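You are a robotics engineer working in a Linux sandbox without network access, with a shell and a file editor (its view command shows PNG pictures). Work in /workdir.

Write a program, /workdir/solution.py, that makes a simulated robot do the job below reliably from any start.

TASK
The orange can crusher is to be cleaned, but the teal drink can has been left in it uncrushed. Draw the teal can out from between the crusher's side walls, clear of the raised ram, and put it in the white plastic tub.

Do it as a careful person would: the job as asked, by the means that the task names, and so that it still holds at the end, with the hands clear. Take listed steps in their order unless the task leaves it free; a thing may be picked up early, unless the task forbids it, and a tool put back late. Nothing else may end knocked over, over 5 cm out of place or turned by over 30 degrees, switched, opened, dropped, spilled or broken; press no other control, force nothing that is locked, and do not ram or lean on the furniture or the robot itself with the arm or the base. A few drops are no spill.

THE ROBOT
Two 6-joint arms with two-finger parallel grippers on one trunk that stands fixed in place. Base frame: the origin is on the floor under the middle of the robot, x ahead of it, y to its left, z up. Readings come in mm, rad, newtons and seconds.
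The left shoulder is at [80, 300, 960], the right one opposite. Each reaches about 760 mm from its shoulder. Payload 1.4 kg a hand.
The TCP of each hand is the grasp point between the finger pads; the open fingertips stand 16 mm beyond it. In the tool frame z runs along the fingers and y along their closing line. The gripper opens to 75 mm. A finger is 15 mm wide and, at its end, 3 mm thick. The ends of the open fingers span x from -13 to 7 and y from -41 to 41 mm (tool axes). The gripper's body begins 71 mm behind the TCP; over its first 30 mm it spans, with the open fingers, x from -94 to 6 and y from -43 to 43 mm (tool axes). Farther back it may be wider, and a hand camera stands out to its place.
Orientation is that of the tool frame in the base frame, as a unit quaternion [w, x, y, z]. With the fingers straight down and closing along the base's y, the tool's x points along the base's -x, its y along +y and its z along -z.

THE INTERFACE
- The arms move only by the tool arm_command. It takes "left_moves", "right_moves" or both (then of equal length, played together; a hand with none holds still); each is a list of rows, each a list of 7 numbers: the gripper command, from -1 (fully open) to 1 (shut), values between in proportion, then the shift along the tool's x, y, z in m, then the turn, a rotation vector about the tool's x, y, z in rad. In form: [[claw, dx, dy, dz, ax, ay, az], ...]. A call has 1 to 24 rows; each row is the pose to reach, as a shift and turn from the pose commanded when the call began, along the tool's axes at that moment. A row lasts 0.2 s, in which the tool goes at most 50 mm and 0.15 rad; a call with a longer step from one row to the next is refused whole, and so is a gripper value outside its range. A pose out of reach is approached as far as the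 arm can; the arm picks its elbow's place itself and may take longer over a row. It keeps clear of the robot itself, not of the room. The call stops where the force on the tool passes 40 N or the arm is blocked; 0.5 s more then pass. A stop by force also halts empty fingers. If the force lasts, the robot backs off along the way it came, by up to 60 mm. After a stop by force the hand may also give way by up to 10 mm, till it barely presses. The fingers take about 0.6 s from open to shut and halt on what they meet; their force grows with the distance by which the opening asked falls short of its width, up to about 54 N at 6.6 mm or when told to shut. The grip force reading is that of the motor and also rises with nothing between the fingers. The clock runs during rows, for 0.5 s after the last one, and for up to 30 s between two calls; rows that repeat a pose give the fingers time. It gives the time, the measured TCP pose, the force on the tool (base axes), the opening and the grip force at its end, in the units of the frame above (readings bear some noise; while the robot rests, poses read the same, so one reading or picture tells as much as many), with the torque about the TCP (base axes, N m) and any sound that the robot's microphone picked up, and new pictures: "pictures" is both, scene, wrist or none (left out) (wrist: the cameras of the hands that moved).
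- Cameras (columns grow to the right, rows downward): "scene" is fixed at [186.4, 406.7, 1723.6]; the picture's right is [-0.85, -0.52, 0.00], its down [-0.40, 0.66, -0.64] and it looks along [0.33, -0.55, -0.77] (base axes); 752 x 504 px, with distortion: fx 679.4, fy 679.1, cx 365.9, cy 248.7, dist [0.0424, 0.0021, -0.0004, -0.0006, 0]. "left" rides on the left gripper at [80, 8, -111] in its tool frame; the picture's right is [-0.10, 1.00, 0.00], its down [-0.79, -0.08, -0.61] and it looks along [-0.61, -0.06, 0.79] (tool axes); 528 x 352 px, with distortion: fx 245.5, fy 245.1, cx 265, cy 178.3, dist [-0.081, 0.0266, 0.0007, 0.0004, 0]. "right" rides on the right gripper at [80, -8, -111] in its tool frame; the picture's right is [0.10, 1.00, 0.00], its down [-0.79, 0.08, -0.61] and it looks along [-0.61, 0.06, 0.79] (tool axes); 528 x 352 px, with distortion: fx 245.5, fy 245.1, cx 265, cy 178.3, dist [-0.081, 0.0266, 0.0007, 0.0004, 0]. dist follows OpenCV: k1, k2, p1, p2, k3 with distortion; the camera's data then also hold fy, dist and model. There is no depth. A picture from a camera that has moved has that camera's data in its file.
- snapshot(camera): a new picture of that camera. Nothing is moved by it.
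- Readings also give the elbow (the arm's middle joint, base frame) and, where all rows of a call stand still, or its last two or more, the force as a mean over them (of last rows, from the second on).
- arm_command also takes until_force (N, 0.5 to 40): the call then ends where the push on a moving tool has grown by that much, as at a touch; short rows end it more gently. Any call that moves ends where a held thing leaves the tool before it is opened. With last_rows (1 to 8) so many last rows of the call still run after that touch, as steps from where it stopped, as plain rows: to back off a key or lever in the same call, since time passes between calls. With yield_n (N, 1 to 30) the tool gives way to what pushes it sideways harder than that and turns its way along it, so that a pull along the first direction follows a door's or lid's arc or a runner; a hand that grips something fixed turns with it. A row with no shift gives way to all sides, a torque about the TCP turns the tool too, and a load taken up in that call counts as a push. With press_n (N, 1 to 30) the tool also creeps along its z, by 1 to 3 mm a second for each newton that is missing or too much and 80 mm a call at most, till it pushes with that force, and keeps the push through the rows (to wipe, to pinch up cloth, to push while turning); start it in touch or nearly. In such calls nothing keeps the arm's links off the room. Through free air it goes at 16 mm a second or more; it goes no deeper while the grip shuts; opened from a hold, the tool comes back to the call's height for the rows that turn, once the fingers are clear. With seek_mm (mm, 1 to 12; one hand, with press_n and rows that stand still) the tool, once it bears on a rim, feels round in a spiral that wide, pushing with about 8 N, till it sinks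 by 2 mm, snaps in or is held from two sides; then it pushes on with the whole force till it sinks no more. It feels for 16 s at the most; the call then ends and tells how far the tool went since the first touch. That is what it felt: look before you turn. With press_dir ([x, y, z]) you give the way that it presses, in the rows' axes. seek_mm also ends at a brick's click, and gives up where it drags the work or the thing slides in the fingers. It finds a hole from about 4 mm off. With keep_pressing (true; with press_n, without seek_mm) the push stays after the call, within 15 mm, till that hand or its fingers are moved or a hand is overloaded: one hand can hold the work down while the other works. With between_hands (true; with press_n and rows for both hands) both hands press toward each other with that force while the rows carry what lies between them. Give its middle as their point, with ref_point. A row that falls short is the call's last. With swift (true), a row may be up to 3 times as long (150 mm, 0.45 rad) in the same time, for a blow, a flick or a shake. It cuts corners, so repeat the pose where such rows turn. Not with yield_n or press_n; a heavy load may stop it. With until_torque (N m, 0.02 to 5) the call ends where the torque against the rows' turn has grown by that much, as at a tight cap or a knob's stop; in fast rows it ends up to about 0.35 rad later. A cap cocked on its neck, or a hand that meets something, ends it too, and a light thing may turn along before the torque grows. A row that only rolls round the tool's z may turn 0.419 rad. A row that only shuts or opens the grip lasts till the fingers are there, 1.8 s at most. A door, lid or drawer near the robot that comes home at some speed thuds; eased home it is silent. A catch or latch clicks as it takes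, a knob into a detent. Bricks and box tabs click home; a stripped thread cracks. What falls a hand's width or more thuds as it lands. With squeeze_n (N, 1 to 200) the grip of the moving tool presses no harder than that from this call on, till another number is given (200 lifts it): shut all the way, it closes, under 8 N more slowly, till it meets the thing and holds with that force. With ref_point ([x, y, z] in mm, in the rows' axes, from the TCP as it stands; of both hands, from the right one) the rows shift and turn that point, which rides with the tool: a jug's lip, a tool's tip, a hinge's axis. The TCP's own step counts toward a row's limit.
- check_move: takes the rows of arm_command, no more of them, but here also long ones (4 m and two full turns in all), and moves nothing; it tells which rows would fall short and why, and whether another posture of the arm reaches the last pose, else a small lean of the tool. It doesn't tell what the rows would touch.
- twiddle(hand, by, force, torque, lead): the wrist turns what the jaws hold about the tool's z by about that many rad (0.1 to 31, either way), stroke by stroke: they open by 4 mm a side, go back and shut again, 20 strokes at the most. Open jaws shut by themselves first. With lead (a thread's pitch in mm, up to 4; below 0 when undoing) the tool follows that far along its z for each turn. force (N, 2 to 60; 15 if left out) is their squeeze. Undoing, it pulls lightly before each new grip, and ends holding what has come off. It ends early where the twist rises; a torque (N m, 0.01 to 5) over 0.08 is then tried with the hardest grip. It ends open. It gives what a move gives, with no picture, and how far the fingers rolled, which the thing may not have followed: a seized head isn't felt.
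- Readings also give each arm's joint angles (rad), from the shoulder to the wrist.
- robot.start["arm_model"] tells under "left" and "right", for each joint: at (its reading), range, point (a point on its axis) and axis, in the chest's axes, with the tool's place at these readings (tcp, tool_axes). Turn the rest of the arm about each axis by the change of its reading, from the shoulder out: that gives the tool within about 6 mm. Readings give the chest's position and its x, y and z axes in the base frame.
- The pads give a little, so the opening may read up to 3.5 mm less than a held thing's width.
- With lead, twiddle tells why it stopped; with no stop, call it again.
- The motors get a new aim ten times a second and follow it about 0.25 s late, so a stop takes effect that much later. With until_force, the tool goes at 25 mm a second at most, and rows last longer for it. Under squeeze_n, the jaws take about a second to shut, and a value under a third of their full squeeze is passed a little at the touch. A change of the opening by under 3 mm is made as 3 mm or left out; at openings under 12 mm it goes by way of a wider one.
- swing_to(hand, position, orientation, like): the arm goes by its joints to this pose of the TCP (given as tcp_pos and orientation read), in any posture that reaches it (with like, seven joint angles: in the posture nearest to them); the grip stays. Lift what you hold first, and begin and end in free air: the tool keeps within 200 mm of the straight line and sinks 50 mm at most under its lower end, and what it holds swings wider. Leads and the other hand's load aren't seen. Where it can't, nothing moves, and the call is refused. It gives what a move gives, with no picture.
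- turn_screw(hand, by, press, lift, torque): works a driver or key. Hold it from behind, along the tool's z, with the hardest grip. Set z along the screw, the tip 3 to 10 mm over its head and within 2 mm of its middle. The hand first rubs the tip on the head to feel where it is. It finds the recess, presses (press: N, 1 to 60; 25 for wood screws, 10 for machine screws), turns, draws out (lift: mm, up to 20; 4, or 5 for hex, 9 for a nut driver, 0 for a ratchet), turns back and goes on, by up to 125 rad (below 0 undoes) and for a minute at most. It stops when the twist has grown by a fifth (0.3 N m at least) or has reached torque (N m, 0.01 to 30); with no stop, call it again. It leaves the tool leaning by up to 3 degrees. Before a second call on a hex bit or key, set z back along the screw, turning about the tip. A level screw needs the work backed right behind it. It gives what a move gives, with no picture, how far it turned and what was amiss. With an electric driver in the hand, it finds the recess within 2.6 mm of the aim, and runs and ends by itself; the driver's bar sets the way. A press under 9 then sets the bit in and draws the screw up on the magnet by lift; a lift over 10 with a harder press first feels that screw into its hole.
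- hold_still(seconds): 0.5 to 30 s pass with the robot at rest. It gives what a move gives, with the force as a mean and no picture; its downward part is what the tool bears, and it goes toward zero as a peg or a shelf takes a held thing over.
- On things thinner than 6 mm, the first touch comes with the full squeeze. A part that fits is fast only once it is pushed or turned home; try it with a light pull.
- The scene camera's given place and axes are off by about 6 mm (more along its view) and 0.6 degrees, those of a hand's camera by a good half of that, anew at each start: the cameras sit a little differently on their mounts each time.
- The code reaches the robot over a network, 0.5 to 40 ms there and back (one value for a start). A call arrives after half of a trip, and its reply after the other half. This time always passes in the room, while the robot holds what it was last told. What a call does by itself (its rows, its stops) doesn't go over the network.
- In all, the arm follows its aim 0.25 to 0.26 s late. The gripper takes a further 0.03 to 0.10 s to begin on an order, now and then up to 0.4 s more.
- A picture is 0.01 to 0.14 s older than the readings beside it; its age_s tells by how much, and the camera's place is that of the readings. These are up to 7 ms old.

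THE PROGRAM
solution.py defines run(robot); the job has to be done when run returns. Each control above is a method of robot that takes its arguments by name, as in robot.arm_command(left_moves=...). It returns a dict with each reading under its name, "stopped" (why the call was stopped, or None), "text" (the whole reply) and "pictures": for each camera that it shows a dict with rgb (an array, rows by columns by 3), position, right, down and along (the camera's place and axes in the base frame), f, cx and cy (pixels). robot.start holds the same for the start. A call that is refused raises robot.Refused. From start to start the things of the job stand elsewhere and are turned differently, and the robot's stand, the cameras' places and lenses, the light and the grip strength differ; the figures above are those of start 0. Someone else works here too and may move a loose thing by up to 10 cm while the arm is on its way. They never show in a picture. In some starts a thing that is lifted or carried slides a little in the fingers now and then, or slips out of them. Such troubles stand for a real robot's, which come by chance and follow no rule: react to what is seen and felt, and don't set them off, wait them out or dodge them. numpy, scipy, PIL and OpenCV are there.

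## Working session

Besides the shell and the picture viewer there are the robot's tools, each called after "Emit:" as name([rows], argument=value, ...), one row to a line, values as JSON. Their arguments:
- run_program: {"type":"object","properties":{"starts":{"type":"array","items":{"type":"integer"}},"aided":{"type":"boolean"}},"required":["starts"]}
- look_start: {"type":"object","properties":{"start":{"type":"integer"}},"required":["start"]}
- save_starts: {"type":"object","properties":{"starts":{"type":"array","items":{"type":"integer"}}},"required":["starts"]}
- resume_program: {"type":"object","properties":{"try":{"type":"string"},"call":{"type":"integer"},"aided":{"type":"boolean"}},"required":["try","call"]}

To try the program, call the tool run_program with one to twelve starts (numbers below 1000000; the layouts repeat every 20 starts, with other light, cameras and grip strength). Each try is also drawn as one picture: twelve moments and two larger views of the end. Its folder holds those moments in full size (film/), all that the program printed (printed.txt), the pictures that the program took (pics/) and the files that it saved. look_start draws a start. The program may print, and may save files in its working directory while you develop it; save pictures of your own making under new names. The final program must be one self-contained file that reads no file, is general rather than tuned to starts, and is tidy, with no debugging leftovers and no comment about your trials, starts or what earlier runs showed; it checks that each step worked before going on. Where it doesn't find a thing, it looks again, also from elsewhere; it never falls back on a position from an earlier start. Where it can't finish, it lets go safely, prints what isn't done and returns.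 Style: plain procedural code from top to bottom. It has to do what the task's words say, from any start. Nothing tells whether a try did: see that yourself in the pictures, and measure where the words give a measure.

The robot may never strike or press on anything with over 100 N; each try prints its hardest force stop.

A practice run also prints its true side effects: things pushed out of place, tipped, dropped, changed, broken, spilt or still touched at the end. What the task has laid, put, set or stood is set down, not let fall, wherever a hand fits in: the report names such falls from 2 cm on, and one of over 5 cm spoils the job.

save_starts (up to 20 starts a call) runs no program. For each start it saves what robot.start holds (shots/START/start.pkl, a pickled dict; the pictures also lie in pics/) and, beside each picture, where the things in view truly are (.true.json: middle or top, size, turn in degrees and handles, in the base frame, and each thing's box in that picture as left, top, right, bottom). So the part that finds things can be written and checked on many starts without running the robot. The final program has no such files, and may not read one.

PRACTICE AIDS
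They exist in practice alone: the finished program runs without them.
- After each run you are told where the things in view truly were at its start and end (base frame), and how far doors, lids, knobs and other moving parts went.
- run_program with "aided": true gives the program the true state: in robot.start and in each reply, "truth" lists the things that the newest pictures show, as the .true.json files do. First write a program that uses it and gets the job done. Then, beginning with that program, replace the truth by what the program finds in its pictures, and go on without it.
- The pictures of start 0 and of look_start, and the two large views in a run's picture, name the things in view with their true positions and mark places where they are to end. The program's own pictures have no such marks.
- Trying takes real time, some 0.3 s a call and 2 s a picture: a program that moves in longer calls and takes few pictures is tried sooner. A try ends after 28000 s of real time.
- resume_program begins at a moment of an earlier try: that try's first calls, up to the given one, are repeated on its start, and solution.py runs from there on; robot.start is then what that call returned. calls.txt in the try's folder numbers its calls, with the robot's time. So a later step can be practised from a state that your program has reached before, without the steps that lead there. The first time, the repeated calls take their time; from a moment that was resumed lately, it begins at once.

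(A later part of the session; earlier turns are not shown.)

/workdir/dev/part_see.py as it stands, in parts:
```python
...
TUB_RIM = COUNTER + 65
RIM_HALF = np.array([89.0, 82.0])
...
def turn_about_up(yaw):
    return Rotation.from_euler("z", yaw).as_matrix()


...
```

```bash
cd /workdir; ls dev runs; cat dev/build.sh; cat dev/part_see.py
```

```text
dev:
a.png
build.sh
can1.py
cr1.py
dbg1.py
dbg2.py
dbg3.py
fit1.py
fit2.py
kin.py
lib.py
m0.png
m1.png
m2.png
m3.png
m4.png
mkset.py
part_act.py
part_dbg.py
part_see.py
q1.py
set.pkl
sheet.py
sum1.py
sum2.py
t_rim.py
t_see.py
t_spot.py
tip1.py
tub1.py

runs:
002_start0
002_start8
003_start0
003_start8
004_start1
004_start10
004_start11
004_start12
004_start13
004_start2
004_start3
004_start4
004_start5
004_start6
004_start7
004_start9
005_start21
005_start27
006_start21
006_start22
006_start23
006_start24
006_start25
006_start26
006_start28
006_start29
006_start30
006_start31
006_start32
006_start33
#!/bin/bash
cd /workdir
cat dev/part_see.py dev/part_act.py > solution.py
if [ "$1" = dbg ]; then cat dev/part_dbg.py >> solution.py; [ -n "$2" ] && echo "$2" >> solution.py; fi
python3 -m py_compile solution.py; wc -l solution.py; rm -rf __pycache__
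"""Draw the teal can out of the can crusher and stand it in the white tub.

The scene camera finds the crusher and the tub. The hand camera finds the can and steers the
fingers round it. The left hand draws the can out; where the tub is too far for that hand, it
stands the can on the counter and the right hand takes it on. Lengths are in mm, angles in rad.
"""
import itertools

import cv2
import numpy as np
from scipy import ndimage
from scipy.spatial.transform import Rotation

UP = np.array([0.0, 0.0, 1.0])
OPEN, SHUT = -1.0, 1.0

# Sizes of the things.
COUNTER = 880.0                 # height of the counter top
PLATE = COUNTER + 10            # top of the crusher's base plate
TUB_FLOOR = COUNTER + 4
TUB_RIM = COUNTER + 65
RIM_HALF = np.array([89.0, 82.0])
RIM_CORNER = 32.0
FLOOR_HALF = np.array([66.0, 59.0])
CAN_RADIUS, CAN_HALF, LABEL_HALF = 33.0, 57.5, 40.0

# The robot. Points on the hand are in tool axes.
SIDE = {"left": 1.0, "right": -1.0}
FINGERTIPS = np.array([[4.0, -39.5, 16.0], [4.0, 39.5, 16.0]])
PALM, WRIST = np.array([-44.0, 0.0, -100.0]), np.array([-44.0, 0.0, -240.0])

# How the can is held, standing and lying: the fingers' pitch from straight down, the grip's place
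# ahead of and above the can's middle, and how far from its first axis the arm carries it steadily.
# The flat pitch and high grip take the fingers under the ram and over side walls and rim.
STANDING = {"pitch": np.radians(75), "grip": (0.0, 26.0), "reach": 704.0}
LYING = {"pitch": np.radians(50), "grip": (-12.0, 4.0), "reach": 625.0}
SQUEEZE = 15.0                              # N, light enough for an empty can
GAPS = (150, 105, 70, 42, 22, 0)            # before the can, where the hand stops to look
DRAW = 62.0                                 # takes the whole can out from between the side walls
CARRY = TUB_RIM + 26                        # height of the can's foot on its way
TRAVEL = COUNTER + 180                      # height of an empty hand over the counter
HALFWAY = np.array([10.0, -130.0, -10.0])   # from the crusher: free counter that both hands reach

state = {}


# ---------------------------------------------------------------- geometry

def unit(v):
    return v / (np.linalg.norm(v, axis=-1, keepdims=True) + 1e-12)


def heading(yaw):
    return np.array([np.cos(yaw), np.sin(yaw), 0.0])


def tool_axes(yaw, pitch):
    """Fingers raised by pitch from straight down, towards yaw, closing along a level line."""
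    return Rotation.from_euler("ZY", [yaw, np.pi - pitch]).as_matrix()


def turn_about_up(yaw):
    return Rotation.from_euler("z", yaw).as_matrix()


def turn_onto(a, b):
    """The smallest rotation that takes direction a onto direction b."""
    return Rotation.align_vectors([b], [a])[0].as_matrix()


def solve(errors, x, soft, rounds=8):
    """Robust least squares: errors much larger than soft count for little."""
    for _ in range(rounds):
        e = errors(x)
        slope = np.array([errors(x + step) - e for step in 0.1 * np.eye(len(x))]) / 0.1
        weighted = slope / (1 + (e / soft) ** 2)
        x = x - np.linalg.solve(weighted @ slope.T + 1e-3 * np.eye(len(x)), weighted @ e)
    return x


def project(pic, points):
    d = points - pic["position"]
    z = np.maximum(d @ pic["along"], 1.0)
    x, y = np.clip(d @ pic["right"] / z, -2, 2), np.clip(d @ pic["down"] / z, -2, 2)
    k1, k2, p1, p2, k3 = pic.get("dist", np.zeros(5))
    r = x * x + y * y
    gain = 1 + r * (k1 + r * (k2 + r * k3))
    u = pic["f"] * (x * gain + 2 * p1 * x * y + p2 * (r + 2 * x * x)) + pic["cx"]
    v = pic.get("fy", pic["f"]) * (y * gain + p1 * (r + 2 * y * y) + 2 * p2 * x * y) + pic["cy"]
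    return np.stack([u, v], -1)


def ray(pic, pixel):
    lens = np.array([[pic["f"], 0, pic["cx"]], [0, pic.get("fy", pic["f"]), pic["cy"]], [0, 0, 1]])
    dist = np.asarray(pic.get("dist", np.zeros(5)), float)
    x, y = cv2.undistortPoints(np.array([[pixel]], float), lens, dist)[0, 0]
    return unit(x * pic["right"] + y * pic["down"] + pic["along"])


def at_height(pic, pixel, z):
    d = ray(pic, pixel)
    return pic["position"] + d * (z - pic["position"][2]) / d[2]


def silhouette(pic, solids):
    """Mask of convex solids, each given by its corners."""
    mask = np.zeros(pic["rgb"].shape[:2], np.uint8)
    for corners in solids:
        hull = cv2.convexHull(np.rint(project(pic, corners) * 16).astype(np.int32))
        cv2.fillConvexPoly(mask, hull, 1, shift=4)
    return mask > 0


def box(x, y, z):
    return np.array(list(itertools.product(x, y, z)), float)


def cylinder(middle, axis, radius, half):
    ring = [[radius * np.cos(a), radius * np.sin(a), h] for a in np.arange(16) * np.pi / 8 for h in (-half, half)]
    return middle + np.array(ring) @ turn_onto(UP, axis).T


def channels(pic, blur):
    return np.moveaxis(cv2.GaussianBlur(pic["rgb"].astype(np.float32), (0, 0), blur), 2, 0)


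def sample(image, pixels):
    return ndimage.map_coordinates(image, [pixels[..., 1], pixels[..., 0]], order=1, mode="nearest")


def blobs(mask, least):
    """The connected parts of a mask that have enough pixels, largest first."""
    mask = cv2.morphologyEx(mask.astype(np.uint8), cv2.MORPH_OPEN, np.ones((2, 2), np.uint8), anchor=(0, 0))
    count, labels, stats, _ = cv2.connectedComponentsWithStats(mask, connectivity=4)
    order = sorted(range(1, count), key=lambda k: -stats[k, 4])
    return [labels == k for k in order[:8] if stats[k, 4] >= least]


def centroid(mask):
    return np.argwhere(mask).mean(0)[::-1]


def slide(pic, mask, outline, place, step):
    """Slide a thing over the counter till its outline best covers a mask; gives its place and pixels."""
    gain = np.where(mask, 1.0, -0.6) * ~pic["hidden"]
    best = gain[outline(place)].sum()
    while step >= 1:
        near = [place + step * heading(a) for a in np.arange(8) * np.pi / 4]
        scores = [gain[outline(other)].sum() for other in near]
        if max(scores) > best:
            place, best = near[int(np.argmax(scores))], max(scores)
        else:
            step /= 2
    return place, outline(place) & ~pic["hidden"]


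# ---------------------------------------------------------------- seeing the crusher

def crusher_solids():
    """Plate, back, side walls, cheeks, ram and lever, about the spot where a can stands."""
    solids = [box((-68, 95), (-54, 54), (-10, 0)), box((85, 95), (-54, 54), (0, 148))]
    for wall in ((-54, -49), (49, 54)):
        solids += [box((-26, 95), wall, (0, 49)), box((45, 95), wall, (0, 148))]
    lean = Rotation.from_euler("y", -20, degrees=True).as_matrix()
    for part in (box((-7, 7), (-39, 39), (0, 105)), box((-7, 7), (-7, 7), (105, 270))):
        solids.append(part @ lean.T + [65, 0, 127])
    return solids


def orange(pic):
    r, g, b = channels(pic, 0.7)
    return (r - b > 0.56 * r + 4) & (g - b > 0.12 * (r - b)) & (g - b < 0.68 * (r - b))


def find_crusher(pic):
    """The spot where a can stands in the crusher, or None."""
    mask, solids, fits = orange(pic), crusher_solids(), []

    def outline(spot):
        return silhouette(pic, [corners + spot for corners in solids])

    for blob in blobs(mask, 400)[:3]:
        x, y, _ = at_height(pic, centroid(blob), PLATE + 70)
        if 400 < x < 850 and abs(y) < 550:
            spot, covered = slide(pic, mask, outline, np.array([x - 40, y, PLATE]), 32)
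            fits.append((spot, (mask & covered).sum() / max(covered.sum(), 1500)))
    spot, share = max(fits, key=lambda fit: fit[1], default=(None, 0))
    return spot if share > 0.45 else None


# ---------------------------------------------------------------- seeing the tub

def rim_points():
    """Points round the tub's rim, with their outward directions."""
    a, b = RIM_HALF - RIM_CORNER
    points, normals = [], []
    for angle in np.radians(np.arange(9, 360, 18)):
        n = heading(angle)[:2]
        points.append(np.sign(n) * [a, b] + RIM_CORNER * n)
        normals.append(n)
    for t, s in itertools.product(np.linspace(-0.9, 0.9, 10), (1, -1)):
        points += [[s * RIM_HALF[0], t * b], [t * a, s * RIM_HALF[1]]]
        normals += [[s, 0], [0, s]]
    return np.array(points), np.array(normals, float)


def match_rim(pic, hidden, yaws):
    """Lay the picture on the plane of the rim and try the rim at every place, turned by each of the yaws.

    Gives the places, and for each the best share of the rim that lies on a white edge and its turn.
    """
    cell, pad = 2.0, 56
    xs = np.arange(420 - pad * cell, 840 + pad * cell, cell)
    ys = np.arange(-440 - pad * cell, 160 + pad * cell, cell)
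    grid = np.stack(np.meshgrid(xs, ys, [TUB_RIM], indexing="ij"), -1)[:, :, 0]
    rgb = channels(pic, 0.6)
    rgb[:, hidden] = np.nan
    pixels = project(pic, grid).astype(np.float32)
    top = np.array([cv2.remap(c, pixels, None, cv2.INTER_LINEAR, borderValue=np.nan) for c in rgb])
    pale = top.min(0)
    level = max(np.percentile(np.nan_to_num(pale), 99), 60)
    white = (np.clip((pale / level - 0.6) / 0.2, 0, 1) * (pale > 0.72 * top.max(0))).astype(np.float32)

    def shifted(image, by):
        return cv2.warpAffine(image, np.float32([[1, 0, -by[1]], [0, 1, -by[0]]]), image.shape[::-1])

    edges = []
    for k in range(24):
        out = heading(k * np.pi / 12) * 3.5 / cell
        drop = np.clip((shifted(pale, -out) - shifted(pale, out)) / (0.16 * level), 0, 1)
        edges.append(np.nan_to_num(drop * shifted(white, -out)))
    points, normals = rim_points()
    rows, columns = len(xs) - 2 * pad, len(ys) - 2 * pad
    scores = np.zeros((len(yaws), rows, columns), np.float32)
    for score, yaw in zip(scores, yaws):
        turned = points @ [[np.cos(yaw), np.sin(yaw)], [-np.sin(yaw), np.cos(yaw)]]
        ways = np.rint((np.arctan2(normals[:, 1], normals[:, 0]) + yaw) * 12 / np.pi).astype(int) % 24
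        for (i, j), way in zip(np.rint(turned / cell).astype(int) + pad, ways):
            score += edges[way][i:i + rows, j:j + columns]
    return grid[pad:-pad, pad:-pad], scores.max(0) / len(points), yaws[scores.argmax(0)]


def find_tub(pic):
    """The middle of the tub's rim and its turn, or None."""
    places, scores, yaws = match_rim(pic, pic["hidden"], np.radians(np.arange(0, 180, 3)))
    best = np.unravel_index(scores.argmax(), scores.shape)
    return (places[best], yaws[best]) if scores[best] > 0.5 else None


def tub_unmoved(before, now, tub):
    """Whether the part of the rim that shows in both pictures is still in its place."""
    shares = []
    for pic in (before, now):
        places, scores, _ = match_rim(pic, before["hidden"] | now["hidden"], np.array([tub[1]]))
        shares.append(scores[np.linalg.norm(places - tub[0], axis=-1) < 5].max())
    return shares[0] < 0.08 or shares[1] > 0.55 * shares[0]


# ---------------------------------------------------------------- seeing the can

def stance(axis):
    return STANDING if abs(axis[2]) > 0.7 else LYING


def depth(axis):
    """How far the can's lowest point lies below its middle."""
    upright = min(abs(axis[2]), 1.0)
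    return CAN_HALF * upright + (CAN_RADIUS - 7 * upright) * np.sqrt(1 - upright ** 2)


def teal(pic):
    r, g, b = channels(pic, 0.9)
    chroma = (g + b) / 2 - r
    return (chroma > 0.05 * (r + g + b + 50)) & (g - b < 0.5 * chroma + 4) & (b - g < 0.25 * chroma + 2)


def label_outline(pic, middle, axis):
    """Pixels round the visible half of the can's label."""
    towards = pic["position"] - middle
    towards = towards - (towards @ axis) * axis
    limit = np.arccos(min(CAN_RADIUS / np.linalg.norm(towards), 0.99))
    t, one = (np.arange(24) - 11.5) / 12, np.ones(24)
    angle = np.arcsin(np.r_[t, one, -t, -one] * np.sin(limit))[:, None]
    height = np.r_[one, -t, -one, t][:, None] * LABEL_HALF
    front = unit(towards)
    out = np.cos(angle) * front + np.sin(angle) * np.cross(axis, front)
    return project(pic, middle + CAN_RADIUS * out + height * axis)


def fit_label(pic, blob, near, axis, firmness):
    """Fit the label to a teal blob, starting as far off as near and keeping to the axis by firmness.

    Gives the can's middle, its axis and the share of the outline that the picture bears out.
    """
    hull = np.zeros(blob.shape, np.uint8)
    cv2.fillConvexPoly(hull, cv2.convexHull(cv2.findNonZero(blob.astype(np.uint8))), 1)
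    outside = cv2.distanceTransform(1 - hull, cv2.DIST_L2, 5) - cv2.distanceTransform(hull, cv2.DIST_L2, 5)
    r, g, b = pic["rgb"].astype(np.float32).transpose(2, 0, 1)
    chroma = (g + b) / 2 - r
    frame = turn_onto(UP, axis)
    guess = pic["position"] + ray(pic, centroid(hull)) * np.linalg.norm(near - pic["position"])

    def tilted(x):
        return unit(frame @ [x[3] / 57.3, x[4] / 57.3, 1])

    def outline(x):
        return label_outline(pic, guess + x[:3], tilted(x))

    def in_picture(pixels):
        return ((pixels > 3) & (pixels < np.array(blob.shape[::-1]) - 4)).all(1)

    def off_blob(x):
        return np.r_[(sample(outside, outline(x)) - 1) * shown, firmness * x[3:]]

    x = np.zeros(5)
    for soft in (10, 3):
        shown = in_picture(outline(x))
        x = solve(off_blob, x, soft, 6)
    for span in (7, 5, 3):
        pixels = outline(x)
        along = np.roll(pixels, -1, 0) - np.roll(pixels, 1, 0)
        out = unit(along[:, ::-1] * [1, -1])
        out *= np.sign(((pixels - pixels.mean(0)) * out).sum())
        steps = np.arange(-span, span + 0.1, 0.25)
        profile = sample(chroma, pixels[:, None] + out[:, None] * steps[:, None])
        fall = -4 * ndimage.gaussian_filter1d(profile, 3, axis=1, order=1, mode="nearest")
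        peak = np.maximum(fall - 0.6 * fall.max(1, keepdims=True), 0) + 1e-9
        edge = pixels + out * ((peak @ steps) / peak.sum(1))[:, None]
        weight = np.clip(fall.max(1) / 8 - 0.25, 0, 1) * in_picture(pixels)

        def off_edge(x):
            return ((outline(x) - edge) * out).sum(1)

        x = solve(lambda x: np.r_[weight * off_edge(x), firmness * x[3:]], x, span / 4, 5)
    shown, off_hull = in_picture(outline(x)), np.abs(sample(outside, outline(x)) - 0.5)
    borne_out = (weight > 0.2) & (np.abs(off_edge(x)) < 1.3) & (off_hull < 8) | (off_hull < 1.8)
    return guess + x[:3], tilted(x), (borne_out & shown).sum() / max(shown.sum(), 0.8 * len(shown))


def find_can(pic, near, within, axes, firmness):
    """The best fit of the label near a place, trying each of the axes; None if there is none."""
    fits = []
    for blob in blobs(teal(pic), 150):
        miss = np.cross(near - pic["position"], ray(pic, centroid(blob)))
        if np.linalg.norm(miss) < within + CAN_RADIUS and len(fits) < 2 * len(axes):
            fits += [fit_label(pic, blob, near, axis, firmness) for axis in axes]
    fits = [fit for fit in fits if fit[2] > 0.4 and np.linalg.norm(fit[0] - near) < within]
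    return max(fits, key=lambda fit: fit[2], default=None)


def spot_can(pic, crusher):
    """Roughly where the can is on the counter, standing or lying; None if it doesn't show."""
    for blob in blobs(ndimage.binary_closing(teal(pic), iterations=3), 40):
        place = at_height(pic, centroid(blob), COUNTER + 55)
        area = blob.sum() * ((place - pic["position"]) @ pic["along"] / pic["f"]) ** 2
        if 700 < area < 9000 and (np.abs(place - crusher - [110, -260, 0]) < [210, 380, 100]).all():
            return place
    return None


def mount_error(pic, position, axes):
    """How far the hand camera sits from its stated place, from where it shows the open fingertips."""
    tips = position + FINGERTIPS @ axes.T
    seen = []
    for u, v in np.rint(project(pic, tips)).astype(int):
        patch = pic["rgb"][v - 22:v + 23, u - 18:u + 19].max(2)
        patch = cv2.resize(patch, None, fx=4, fy=4, interpolation=cv2.INTER_CUBIC).astype(float)
        dark, light = np.percentile(patch[-48:], 8), np.median(patch[:48])
        labels, count = ndimage.label(ndimage.binary_opening(patch < (dark + light) / 2, iterations=4))
        if count == 0 or light < dark + 35:
            return None
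        finger = np.argwhere(labels == 1 + np.bincount(labels[-1], minlength=count + 1)[1:].argmax())
        end = finger[finger[:, 0] < finger[:, 0].min() + 12].mean(0)[::-1]
        seen.append((end + 0.5) / 4 - 0.5 + [u - 18, v - 22])

    def off_tips(error):
        return (project(pic, tips - axes @ error) - seen).ravel()

    error = solve(off_tips, np.zeros(3), 100, 3)
    return error if np.abs(off_tips(error)).max() < 1.2 and np.linalg.norm(error) < 14 else None
```

```bash
cd /workdir; cat dev/part_act.py; cat dev/part_dbg.py; cat dev/sum2.py
```

```text
# ---------------------------------------------------------------- moving

def pose(hand):
    reading = state["reading"]
    turn = Rotation.from_quat(np.roll(reading[hand + "_orientation"], -1))
    return np.array(reading[hand + "_tcp_pos"], float), turn.as_matrix()


def arm_base(hand):
    return np.array([60.0, 300.0 * SIDE[hand], 960.0])


def bearing(hand, place):
    """Direction and distance of a place from the arm's first axis."""
    x, y = place[:2] - arm_base(hand)[:2]
    return np.arctan2(y, x), np.hypot(x, y)


def step_to(hand, position, axes):
    """The shift in m and the turn, along the tool's axes, that lead to a pose."""
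    now, now_axes = pose(hand)
    return np.r_[(position - now) @ now_axes / 1000, Rotation.from_matrix(now_axes.T @ axes).as_rotvec()]


def as_rows(hand, steps):
    return {hand + "_moves": [[state["claw"][hand], *map(float, step)] for step in steps]}


def go(robot, hand, position, axes, pace=28, **options):
    """Move a hand straight to a pose, easing in and out, pace mm a row; False if it was stopped."""
    step = step_to(hand, position, axes)
    length, angle = 1000 * np.linalg.norm(step[:3]), np.linalg.norm(step[3:])
    if length > 700 or angle > 2.1:
        state["reading"] = robot.arm_command(**as_rows(hand, np.outer(np.arange(1, 25) / 48, step)))
        return not state["reading"]["stopped"] and go(robot, hand, position, axes, pace, **options)
    count = np.clip(np.ceil(max(length / pace, angle / 0.08)), 2, 24)
    shares = (1 - np.cos(np.arange(1, count + 1) * np.pi / count)) / 2
    state["reading"] = robot.arm_command(**as_rows(hand, np.outer(shares, step)), **options)
    return not state["reading"]["stopped"]


def shift(robot, hand, by, **options):
    position, axes = pose(hand)
    return go(robot, hand, position + by, axes, **options)


def grip(robot, hand, claw):
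    state["claw"][hand] = claw
    state["reading"] = robot.arm_command(**as_rows(hand, np.zeros((2, 6))), squeeze_n=SQUEEZE)


def holding(hand):
    return state["claw"][hand] == SHUT and 52 < state["reading"][hand + "_grip_width"] < 71


def rest(robot, hand, aside):
    """Keep a hand short of the counter, either ahead of its shoulder or out to the side."""
    if aside:
        position, axes = np.array([270, 480 * SIDE[hand], 930]), tool_axes(0.7 * SIDE[hand], 0.2)
    else:
        position, axes = np.array([330, 300 * SIDE[hand], 960]), tool_axes(0, 0.7)
    if not go(robot, hand, position, axes) and not go(robot, hand, position, axes, pace=12):
        raise RuntimeError(f"the {hand} arm is blocked")


def way_in(hand, position):
    """The points by which a hand gets from before the counter to a position, over the things on it."""
    if position[0] < state["crusher"][0] - 100:
        return []
    yaw, distance = bearing(hand, position)
    above = np.r_[position[:2], max(position[2], TRAVEL)]
    return [above - max(distance - 400, 0) * heading(yaw), above]


def withdraw(robot, hand):
    """Open the fingers, draw them off backwards and bring the hand to rest."""
    grip(robot, hand, OPEN)
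    shift(robot, hand, 25 * UP - 60 * pose(hand)[1][:, 2], pace=12)
    position, axes = pose(hand)
    for point in way_in(hand, position)[::-1]:
        go(robot, hand, point, axes)
    rest(robot, hand, hand == "right")


# ---------------------------------------------------------------- looking

def arm_solids():
    solids = []
    for hand in SIDE:
        position, axes = pose(hand)
        joints = [arm_base(hand), np.array(state["reading"][hand + "_elbow"]),
                  position + axes @ WRIST, position + axes @ PALM]
        for a, b in zip(joints, joints[1:]):
            solids.append(cylinder((a + b) / 2, unit(b - a), 45, np.linalg.norm(b - a) / 2 + 30))
        if holding(hand):
            middle, axis = position + axes @ state["held"]["middle"], axes @ state["held"]["axis"]
            solids.append(cylinder(middle, axis, CAN_RADIUS + 10, CAN_HALF + 5))
    return solids


def picture(robot, camera):
    """The camera's picture from the last move, or a new one if that had none."""
    pictures = state["reading"].get("pictures") or {}
    pic = dict(pictures.get(camera) or robot.snapshot(camera=camera)["pictures"][camera])
    if state["mount"].get(camera):
        pic["position"] = pic["position"] + pose(camera)[1] @ np.median(state["mount"][camera], 0)
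    pic["hidden"] = silhouette(pic, arm_solids() if camera == "scene" else [])
    return pic


def look_for(robot, name, finder):
    """Try the scene camera, again with the left arm aside, then the hand cameras from above.

    Gives what was found and the picture that shows it.
    """
    pic = picture(robot, "scene")
    found = finder(pic)
    if found is None:
        rest(robot, "left", True)
        pic = picture(robot, "scene")
        found = finder(pic)
        rest(robot, "left", False)
    for hand, y in (("right", -170), ("left", 150), ("left", -10), ("right", -330)):
        if found is None:
            go(robot, hand, np.array([340, y, 1130]), tool_axes(0, 0.35), pictures="wrist")
            pic = picture(robot, hand)
            found = finder(pic)
            rest(robot, hand, hand == "right")
    if found is None:
        raise RuntimeError(f"no camera shows the {name}")
    return found, pic


def tub_in_place(robot):
    """Check that the tub is where it was last seen, or find it anew; False if the arm hides too much."""
    pic = picture(robot, "scene")
    if tub_unmoved(state["tub picture"], pic, state["tub"]):
        return True
    tub = find_tub(pic)
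    if tub is not None:
        state["tub"], state["tub picture"] = tub, pic
    return tub is not None


# ---------------------------------------------------------------- taking the can

def on_plate(place):
    x, y, _ = place - state["crusher"]
    return -75 < x < 70 and abs(y) < 58


def grasp_pose(middle, axis, yaw, gap):
    """The hand's pose a gap short of gripping the can; it leans with the can as the hand sees it."""
    hold = stance(axis)
    axes = tool_axes(yaw, hold["pitch"])
    true_axis, way = (UP, heading(yaw)) if hold is STANDING else (heading(yaw), axes[:, 2])
    tilt = turn_onto(true_axis, axis * np.sign(axis @ true_axis))
    return middle + tilt @ (hold["grip"][0] * heading(yaw) + hold["grip"][1] * UP - gap * way), tilt @ axes


def close_in(robot, hand, middle, axis, yaw):
    """Steer the open fingers round the can with a look at every step, starting over if it is moved.

    Gives the can's middle and axis as this arm sees them, or None.
    """
    position, axes = grasp_pose(middle, axis, yaw, GAPS[0])
    if not all(go(robot, hand, point, axes) for point in way_in(hand, position)):
        return None
    across, drift, sightings = heading(yaw + np.pi / 2), 0.0, []
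    for _ in range(3 * len(GAPS)):
        gap = GAPS[len(sightings)]
        position, axes = grasp_pose(middle + drift * across, axis, yaw, gap)
        if not go(robot, hand, position, axes, pace=28 if gap > 100 else 10, pictures="wrist"):
            return None
        error = mount_error(state["reading"]["pictures"][hand], *pose(hand)) if gap > 60 else None
        if error is not None:
            state["mount"][hand].append(error)
        end_on = stance(axis) is LYING and gap < 60
        seen = (middle, axis) if end_on else find_can(picture(robot, hand), middle, 140, [axis], 0.05 if gap > 100 else 0.5)
        if seen is None or seen[1] @ axis < 0.93:
            return None
        moved = np.linalg.norm(seen[0] - middle) > (18 if sightings else 45)
        middle, axis = seen[:2]
        if moved:
            shift(robot, hand, grasp_pose(middle, axis, yaw, GAPS[0])[0] - grasp_pose(middle, axis, yaw, gap)[0])
            drift, sightings = 0.0, []
            continue
        if gap == 0:
            return middle, axis
        sightings.append(middle)
        if len(sightings) > 2 and not end_on:
            slope = (middle - sightings[-3]) @ across / (GAPS[len(sightings) - 3] - gap)
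            drift = np.clip(slope, -0.08, 0.08) * gap
    return None


def take(robot, hand, middle, axis, yaw, known):
    """Grip the can and note how it sits in the hand; False if that fails.

    Where the can's place is known, it also tells how this arm's readings differ from the scene camera.
    """
    seen = close_in(robot, hand, middle, axis, yaw)
    if seen is None:
        return False
    grip(robot, hand, SHUT)
    position, axes = pose(hand)
    if known and np.linalg.norm((seen[0] - middle)[:2]) < 35:
        state["error"][:2] = (seen[0] - middle)[:2]
    state["error"][2] = seen[0][2] - depth(seen[1]) - (PLATE if on_plate(seen[0] - state["error"]) else COUNTER)
    state["held"] = {"middle": (seen[0] - position) @ axes * [1, 0, 1], "axis": seen[1] @ axes,
                     "axes": turn_about_up(-yaw) @ axes, "stance": stance(axis)}
    return holding(hand)


def check_hold(robot, hand):
    """See whether the can has slid in the fingers; False if it is gone."""
    held = state["held"]
    if holding(hand) and held["stance"] is STANDING:
        position, axes = pose(hand)
        seen = find_can(picture(robot, hand), position + axes @ held["middle"], 35, [axes @ held["axis"]], 0.2)
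        if seen is not None:
            held["middle"], held["axis"] = (seen[0] - position) @ axes * [1, 0, 1], seen[1] @ axes
    return holding(hand)


def draw_out(robot, hand):
    """If the can is in the crusher, ease it off the plate and draw it straight out of the open front."""
    position, axes = pose(hand)
    middle = position + axes @ state["held"]["middle"] - state["error"]
    if not on_plate(middle):
        return True
    out = max(middle[0] - state["crusher"][0] + DRAW, 0)
    return shift(robot, hand, 18 * UP, pace=8) and shift(robot, hand, -out * heading(0), pace=12) and holding(hand)


# ---------------------------------------------------------------- carrying and setting down

def pose_over(foot, yaw):
    """The hand's pose that brings the can's foot to a place given as the scene camera sees it."""
    held = state["held"]
    axes = turn_about_up(yaw) @ held["axes"]
    return foot + state["error"] + depth(axes @ held["axis"]) * UP - axes @ held["middle"], axes


def carry(robot, hand, place, yaw):
    """Carry the can over a place, high enough to clear the tub's rim; False if it is lost."""
    go(robot, hand, *pose_over(np.r_[place[:2], CARRY], yaw), pace=20, pictures="both")
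    return check_hold(robot, hand)


def place_in_tub(hand, hold):
    """Where this hand is to put the can, and its yaw there; None if it doesn't reach that far.

    A standing can goes a little short of the middle, so that the hand camera passes outside the rim.
    """
    middle, turn = state["tub"]
    yaw, distance = bearing(hand, middle + state["error"])
    rim = (rim_points()[0] @ heading(yaw - turn)[:2]).max()
    short = max(0.5 * (rim - 85) * (hold is STANDING), distance - hold["reach"], 0)
    if short > 0.6 * (rim - (65 if hold is STANDING else 80)):
        return None
    return np.r_[(middle - short * heading(yaw))[:2], TUB_FLOOR], yaw


def set_down(robot, hand, foot, yaw):
    """Lower the can till the hand no longer follows, then take the push off; False if it lands high."""
    position, axes = pose_over(foot, yaw)
    push, height = 0.0, pose(hand)[0][2] - position[2]
    for _ in range(20):
        down = np.clip(height - 14, 8, 22)
        free = go(robot, hand, position + (height - down) * UP, axes, pace=6)
        sunk, height = height - (pose(hand)[0][2] - position[2]), pose(hand)[0][2] - position[2]
        push = max((push if sunk < 3 else 0) + down - sunk, 0)
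        if not holding(hand):
            return False
        if not free or push > (14 if height < 25 else 34):
            shift(robot, hand, 0.8 * push * UP, pace=8)
            return height < 25
    return False


def deliver(robot, hand):
    """Carry the held can to the tub and set it down in it.

    If the tub is out of reach, or has been moved where the arm hides it, the can is set on the
    counter instead. Gives True if it now stands there.
    """
    position, axes = pose(hand)
    go(robot, hand, np.r_[position[:2], pose_over(CARRY * UP, 0)[0][2]], axes, pace=16, pictures="both")
    check_hold(robot, hand)
    over = None
    for _ in range(5):
        target = place_in_tub(hand, state["held"]["stance"]) if holding(hand) and tub_in_place(robot) else None
        if target is None:
            break
        if over is not None and np.linalg.norm(target[0] - over) < 5 and set_down(robot, hand, *target):
            return False
        if holding(hand):
            over = target[0]
            carry(robot, hand, *target)
    return set_aside(robot, hand) and state["held"]["stance"] is STANDING


def set_aside(robot, hand):
    """Set the held can on the counter between the crusher and the tub."""
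    foot = state["crusher"] + HALFWAY
    return holding(hand) and carry(robot, hand, foot, 0.0) and set_down(robot, hand, foot, 0.0)


# ---------------------------------------------------------------- finding a way to a stray can

def hand_points():
    """Points all over the open hand, its wrist and its camera, in tool axes."""
    fingers = [box((-13 - 81 * t, 7), (-43, 43), [16 - 87 * t]) for t in np.linspace(0, 1, 5)]
    body = box((-94, -44, 6), (-45, 0, 45), (-75, -105, -150, -195, -240))
    return np.vstack([*fingers, body, box((40, 67, 93), (-20, 20), (-124, -98))])


def has_room(position, axes):
    """Whether a hand in this pose keeps off the counter, the crusher, the tub and the back of the counter."""
    points = position + hand_points() @ axes.T
    local = points - state["crusher"]
    blocked = (local[:, 0] > -80) & (points[:, 2] < COUNTER + 6) | (local[:, 0] > 270)
    for corners in crusher_solids():
        blocked |= ((local > corners.min(0) - 8) & (local < corners.max(0) + 8)).all(1)
    middle, turn = state["tub"]
    blocked |= ((points - middle) @ turn_about_up(turn) * [[[1]], [[-1]]] < [*RIM_HALF + 6, 1e3]).all((0, 2)) & (points[:, 2] < TUB_RIM + 8)
    return not blocked.any()


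def can_go(robot, hand, poses):
    """Whether the hand has room for a run of poses and the way in to them, and reaches them all."""
    poses = [(point, poses[0][1]) for point in way_in(hand, poses[0][0])] + poses
    if not all(has_room(a + t * (b - a), axes) for (a, axes), (b, _) in zip(poses, poses[1:]) for t in np.linspace(0, 1, 9)):
        return False
    reply = robot.check_move(**as_rows(hand, [step_to(hand, *p) for p in poses]))
    return "short" not in reply["text"]


def examine(robot, place):
    """Look at a stray can from close by; gives its middle and axis."""
    for hand in sorted(SIDE, key=lambda hand: bearing(hand, place)[1]):
        yaw, distance = bearing(hand, place)
        position = place - max(120, distance - 540) * heading(yaw) + 135 * UP
        axes = tool_axes(yaw, 0.7)
        if can_go(robot, hand, [(position, axes)] * 2):
            for point in way_in(hand, position)[:1]:
                go(robot, hand, point, axes)
            go(robot, hand, position, axes, pictures="wrist")
            seen = find_can(picture(robot, hand), place, 120, [UP, *map(heading, np.arange(6) * np.pi / 6)], 0.1)
            withdraw(robot, hand)
            if seen is not None:
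                axis = UP if stance(seen[1]) is STANDING else unit(seen[1] * [1, 1, 0])
                return np.r_[seen[0][:2], (PLATE if on_plate(seen[0]) else COUNTER) + depth(axis)], axis
    raise RuntimeError("no hand camera gets a good look at the can")


def choose_grasp(robot, middle, axis):
    """The hand and yaw for taking a stray can, by choice a hand that also reaches the tub."""
    ways = []
    for hand in SIDE:
        straight = bearing(hand, middle)[0]
        if stance(axis) is LYING:
            yaws = [np.arctan2(*(axis * np.sign(axis @ heading(straight)))[1::-1])]
        else:
            yaws = [0.0] if on_plate(middle) else straight + np.radians(np.arange(-60, 61, 15))
        ways += [(abs(yaw - straight) + (place_in_tub(hand, stance(axis)) is None), hand, yaw) for yaw in yaws]
    for _, hand, yaw in sorted(ways):
        position, axes = grasp_pose(middle, axis, yaw, 0)
        if can_go(robot, hand, [grasp_pose(middle, axis, yaw, GAPS[0]), (position, axes), (position + 90 * UP, axes)]):
            return hand, yaw
    raise RuntimeError("the can lies where no hand can take it")


# ---------------------------------------------------------------- the job

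def empty_crusher(robot):
    rest(robot, "right", True)
    rest(robot, "left", False)
    crusher = state["crusher"] = look_for(robot, "crusher", find_crusher)[0]
    state["tub"], state["tub picture"] = look_for(robot, "tub", find_tub)
    hand, middle, axis, yaw, known = "left", crusher + CAN_HALF * UP, UP, 0.0, True
    for _ in range(6):
        known = take(robot, hand, middle, axis, yaw, known) and draw_out(robot, hand) and deliver(robot, hand)
        withdraw(robot, hand)
        state["tub"], state["tub picture"] = look_for(robot, "tub", find_tub)
        if known:
            hand, middle, axis = "right", crusher + HALFWAY + CAN_HALF * UP, UP
            yaw = bearing(hand, middle)[0]
            continue
        place, pic = look_for(robot, "can", lambda pic: spot_can(pic, crusher))
        if np.linalg.norm((place - (find_tub(pic) or state["tub"])[0])[:2]) < 75:
            return
        middle, axis = examine(robot, place)
        hand, yaw = choose_grasp(robot, middle, axis)
    raise RuntimeError("the can did not get there in six tries")


def run(robot):
    state.update(reading=robot.start, error=np.zeros(3),
                 claw={hand: OPEN for hand in SIDE}, mount={hand: [] for hand in SIDE})
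    try:
        empty_crusher(robot)
        print("The teal can is in the tub.")
    except (RuntimeError, robot.Refused) as trouble:
        print(f"Not done: the teal can is not in the tub, as {trouble}.")
        for hand in SIDE:
            if holding(hand):
                set_aside(robot, hand)
                withdraw(robot, hand)


# ======== development logging ========
import time as _time
np.set_printoptions(precision=1, suppress=True, linewidth=200)
_LOG = open("log.txt", "w")
def _log(*a): print(*a, file=_LOG, flush=True)
def _fmt(v):
    if isinstance(v, (tuple, list)): return "(" + " ".join(_fmt(x) for x in v) + ")"
    if isinstance(v, np.ndarray):
        if v.size > 9: return "<%s>" % (v.shape,)
        return np.array2string(v, precision=2 if np.abs(v).max() <= 1.001 else 1).replace("\n", "")
    if isinstance(v, (float, np.floating)): return "%.2f" % v
    if isinstance(v, dict): return "{" + " ".join(k + ":" + _fmt(x) for k, x in v.items() if k in ("middle", "axis", "error")) + "}"
    return str(v)
def _wrap(name, enter=False):
    if name not in globals(): return
    f = globals()[name]
    def g(*a, **k):
        if enter: _log("##", name, *[_fmt(x) for x in a[1:]])
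        r = f(*a, **k)
        _log("   >", name, _fmt(r), _fmt(state.get("held")) + " err" + _fmt(state["error"]) if name in ("take", "check_hold") else "")
        return r
    globals()[name] = g
for _n in ("find_can", "find_crusher", "find_tub", "mount_error", "check_hold", "place_in_tub", "spot_can", "locate_can", "choose_grasp", "examine", "tub_unmoved", "can_go"): _wrap(_n)
for _n in ("take", "draw_out", "deliver", "set_down", "withdraw"): _wrap(_n, True)
_match = match_rim
def match_rim(pic, hidden, yaws):
    p, s, y = _match(pic, hidden, yaws)
    b = np.unravel_index(s.argmax(), s.shape); far = np.linalg.norm(p - p[b], axis=-1) > 30
    _log("   > rim %.2f next %.2f" % (s[b], s[far].max()), p[b][:2], "local %.2f" % s[np.linalg.norm(p - state["tub"][0], axis=-1) < 5].max() if state.get("tub") else "")
    _im = pic["rgb"].copy(); _im[hidden] //= 2
    if _SAVE: cv2.imwrite("mask_%03d.jpg" % _Spy.n, _im[..., ::-1])
    return p, s, y
_SAVE = False
class _Spy:
    n = 0
    def __init__(self, robot): self._r = robot
    def __getattr__(self, name):
        v = getattr(self._r, name)
        if name not in ("arm_command", "snapshot", "swing_to", "check_move", "hold_still"): return v
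        def g(**k):
            if _DROP and name == "arm_command": k = _maybe_drop(self._r, k)
            r = v(**k); _Spy.n += 1
            o = "%d %s" % (_Spy.n, "" if name == "arm_command" else name)
            for h in SIDE:
                if h + "_moves" in k and name == "arm_command":
                    rows = k[h + "_moves"]; by = pose(h)[1] @ np.array(rows[-1][1:4]) * 1000
                    o += " %s t%.1f by %s at %s miss %s F %s w %.1f/%.0f" % (h[0], r["time"], by, np.array(r[h + "_tcp_pos"]), np.array(r[h + "_tcp_pos"]) - pose(h)[0] - by, np.array(r[h + "_wrist_force"]).round(), r[h + "_grip_width"], r[h + "_gripper_force"])
            if r.get("stopped"): o += " STOP " + str(r["stopped"])
            if name == "check_move": o += " " + repr({a: b for a, b in r.items() if a != "pictures"})[:600]
            for l in r.get("text", "").splitlines():
                if "sound" in l or "heard" in l: o += " | " + l
            if r.get("pictures"):
                for t in r.get("truth", []):
                    if t["name"] in ("empty drink can", "spent can", "food tub") and t["centre"][0] < 830: o += " T:%s %s %s" % (t["name"][-3:], t["centre"], t["tilt"])
            _log(o)
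            return r
        return g
_DROP = None
def _maybe_drop(robot, k):
    """Development only: lose the can part-way through the first long carry."""
    global _DROP
    for h in SIDE:
        rows = k.get(h + "_moves")
        if rows and holding(h) and np.linalg.norm(rows[-1][1:4]) > 0.13:
            rng = np.random.default_rng(int(abs(robot.start["pictures"]["scene"]["position"]).sum() * 10))
            n = max(2, int(len(rows) * rng.uniform(*_DROP))); _DROP = None
            rows = [list(r) for r in rows[:n + 3]]
            for r in rows[n - 1:]: r[0] = -1.0
            _log("!! induced drop at row", n)
            k = dict(k); k[h + "_moves"] = rows
    return k
_run = run
def run(robot):
    _run(_Spy(robot))
import sys,glob,re,numpy as np
np.set_printoptions(precision=0,suppress=True,linewidth=200)
def vec(s): return np.array(s.replace(',',' ').split(),float)
for d in sorted(glob.glob('runs/%s_start*'%sys.argv[1]),key=lambda s:int(s.split('start')[1])):
    L=open(d+'/log.txt').read(); o=d.split('start')[1]+':'
    for m in re.finditer(r'> (take|check_hold) True \{middle:\[(.*?)\] axis:\[(.*?)\]',L):
        v=vec(m.group(2)); a=vec(m.group(3)); o+=' %s%.0f,%.0f,%.0f'%('T' if m.group(1)=='take' else '',v[0],v[2],np.degrees(np.arcsin(-a[2])))
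    tubs=re.findall(r'> find_tub \(\[(.*?)\]',L); pl=re.findall(r'> place_in_tub \[(.*?)\]',L)
    cans=re.findall(r'T:can \[(.*?)\] (\d+)',L); tt=re.findall(r'T:tub \[(.*?)\]',L)
    if pl and cans:
        plan=(vec(pl[-1])-vec(tubs[-1]))[:2]; got=(vec(cans[-1][0])-vec(tt[-1]))[:2]
        o+=' | plan %s got %s diff %s tilt %s tubmove %s'%(plan,got,got-plan,cans[-1][1],(vec(tt[-1])-vec(tt[0]))[:2])
    o+=' mounts %d'%len(re.findall(r'mount_error \[',L))+' minshare %s'%min(re.findall(r'> find_can .* ([01]\.\d\d)\) ',L),default='')+' none %d'%len(re.findall('find_can None',L))
    st=re.findall(r'STOP.{0,50}|heard: \w+',L)
    print(o,st or '')
```

```bash
cd /workdir; python3 - <<'E'
p='dev/part_act.py'; s=open(p).read()
old=s[s.index("    blocked |= ((points - middle) @ turn_about_up(turn)"):s.index("    return not blocked.any()")]
new='''    blocked |= (np.abs((points - middle) @ turn_about_up(turn))[:, :2] < RIM_HALF + 6).all(1) & (points[:, 2] < TUB_RIM + 8)
'''
s=s.replace(old,new); open(p,'w').write(s)
E
dev/build.sh dbg '_DROP = (0.3, 0.5)'
```

```text
869 solution.py
```

Emit:
run_program(starts=[0,2,7], aided=true)

```text
start 0: the program ran to its end; ended at 54 s after 33 calls; force stops 0; side effects: spent can on the floor; picture: runs/007_start0/film.png
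truly, at the start (base frame, mm): empty drink can middle [515.0, 180.0, 947.0], turned 0.0 degrees; food tub middle [545.0, -135.0, 912.0], turned -64.0 degrees; empty tonic bottle middle [550.0, -451.0, 970.0], turned 118.0 degrees; bottle crusher stop button middle [536.0, 500.0, 820.0], slid to -0.0 (shut 0.0, open 4.0); bottle crusher crush button middle [536.0, 580.0, 820.0], slid to -0.0 (shut 0.0, open 4.0); can crusher lever middle [524.0, 180.0, 1168.0], turned to -0.0 degrees (shut 0.0, open 95.0); empty ale bottle middle [828.0, -346.0, 992.0], turned -28.0 degrees
truly, at the end (base frame, mm): food tub middle [545.0, -135.0, 912.0], turned -64.0 degrees; empty tonic bottle middle [550.0, -451.0, 970.0], turned 118.0 degrees; can crusher lever middle [524.0, 180.0, 1168.0], turned to -0.0 degrees (shut 0.0, open 95.0); bottle crusher stop button middle [536.0, 500.0, 820.0], slid to -0.0 (shut 0.0, open 4.0)
truly, parts that move: bottle crusher stop button slides from 0 (shut) to 4 (open) mm: -0 at the start, -0 to -0 on the way, -0 at the end; bottle crusher crush button slides from 0 (shut) to 4 (open) mm: -0 at the start, -0 to -0 on the way, -0 at the end; can crusher lever turns from 0 (shut) to 95 (open) degrees: -0 at the start, -0 to -0 on the way, -0 at the end
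Not done: the teal can is not in the tub, as no camera shows the can.

start 2: the program ran to its end; ended at 54 s after 33 calls; force stops 0; side effects: spent can on the floor; picture: runs/007_start2/film.png
truly, at the start (base frame, mm): empty drink can middle [515.0, 230.0, 947.0], turned 0.0 degrees; food tub middle [564.0, -95.0, 912.0], turned -175.0 degrees; empty tonic bottle middle [550.0, -401.0, 970.0], turned 118.0 degrees; bottle crusher stop button middle [536.0, 550.0, 820.0], slid to -0.0 (shut 0.0, open 4.0); can crusher lever middle [524.0, 230.0, 1168.0], turned to -0.0 degrees (shut 0.0, open 95.0); bottle crusher crush button middle [536.0, 630.0, 820.0], slid to -0.0 (shut 0.0, open 4.0); empty ale bottle middle [828.0, -296.0, 992.0], turned -28.0 degrees; empty cider bottle middle [832.0, -381.0, 992.0], turned 83.0 degrees
truly, at the end (base frame, mm): empty drink can middle [528.0, 114.0, 33.0], turned 62.0 degrees; food tub middle [564.0, -95.0, 912.0], turned -175.0 degrees; empty tonic bottle middle [550.0, -401.0, 970.0], turned 118.0 degrees; can crusher lever middle [524.0, 230.0, 1168.0], turned to -0.0 degrees (shut 0.0, open 95.0); bottle crusher stop button middle [536.0, 550.0, 820.0], slid to -0.0 (shut 0.0, open 4.0)
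truly, parts that move: bottle crusher stop button slides from 0 (shut) to 4 (open) mm: -0 at the start, -0 to -0 on the way, -0 at the end; can crusher lever turns from 0 (shut) to 95 (open) degrees: -0 at the start, -0 to -0 on the way, -0 at the end; bottle crusher crush button slides from 0 (shut) to 4 (open) mm: -0 at the start, -0 to -0 on the way, -0 at the end; bottle crusher lid turns from 0 (shut) to 95 (open) degrees: -0 at the start, -0 to -0 on the way, -0 at the end
Not done: the teal can is not in the tub, as no camera shows the can.

start 7: the program ran to its end; ended at 77 s after 56 calls; force stops 0; side effects: none; picture: runs/007_start7/film.png
truly, at the start (base frame, mm): empty drink can middle [515.0, 180.0, 947.0], turned 0.0 degrees; food tub middle [638.0, -165.0, 912.0], turned 66.0 degrees; empty tonic bottle middle [550.0, -451.0, 970.0], turned 118.0 degrees; bottle crusher stop button middle [536.0, 500.0, 820.0], slid to -0.0 (shut 0.0, open 4.0); bottle crusher crush button middle [536.0, 580.0, 820.0], slid to -0.0 (shut 0.0, open 4.0); can crusher lever middle [524.0, 180.0, 1168.0], turned to -0.0 degrees (shut 0.0, open 95.0); empty ale bottle middle [828.0, -346.0, 992.0], turned -28.0 degrees
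truly, at the end (base frame, mm): empty drink can middle [623.0, -168.0, 941.0], turned 13.0 degrees; food tub middle [638.0, -165.0, 912.0], turned 65.0 degrees; empty tonic bottle middle [550.0, -451.0, 970.0], turned 118.0 degrees; can crusher lever middle [524.0, 180.0, 1168.0], turned to -0.0 degrees (shut 0.0, open 95.0); bottle crusher stop button middle [536.0, 500.0, 820.0], slid to -0.0 (shut 0.0, open 4.0)
truly, parts that move: bottle crusher stop button slides from 0 (shut) to 4 (open) mm: -0 at the start, -0 to -0 on the way, -0 at the end; bottle crusher crush button slides from 0 (shut) to 4 (open) mm: -0 at the start, -0 to -0 on the way, -0 at the end; can crusher lever turns from 0 (shut) to 95 (open) degrees: -0 at the start, -0 to -0 on the way, -0 at the end
The teal can is in the tub.
```

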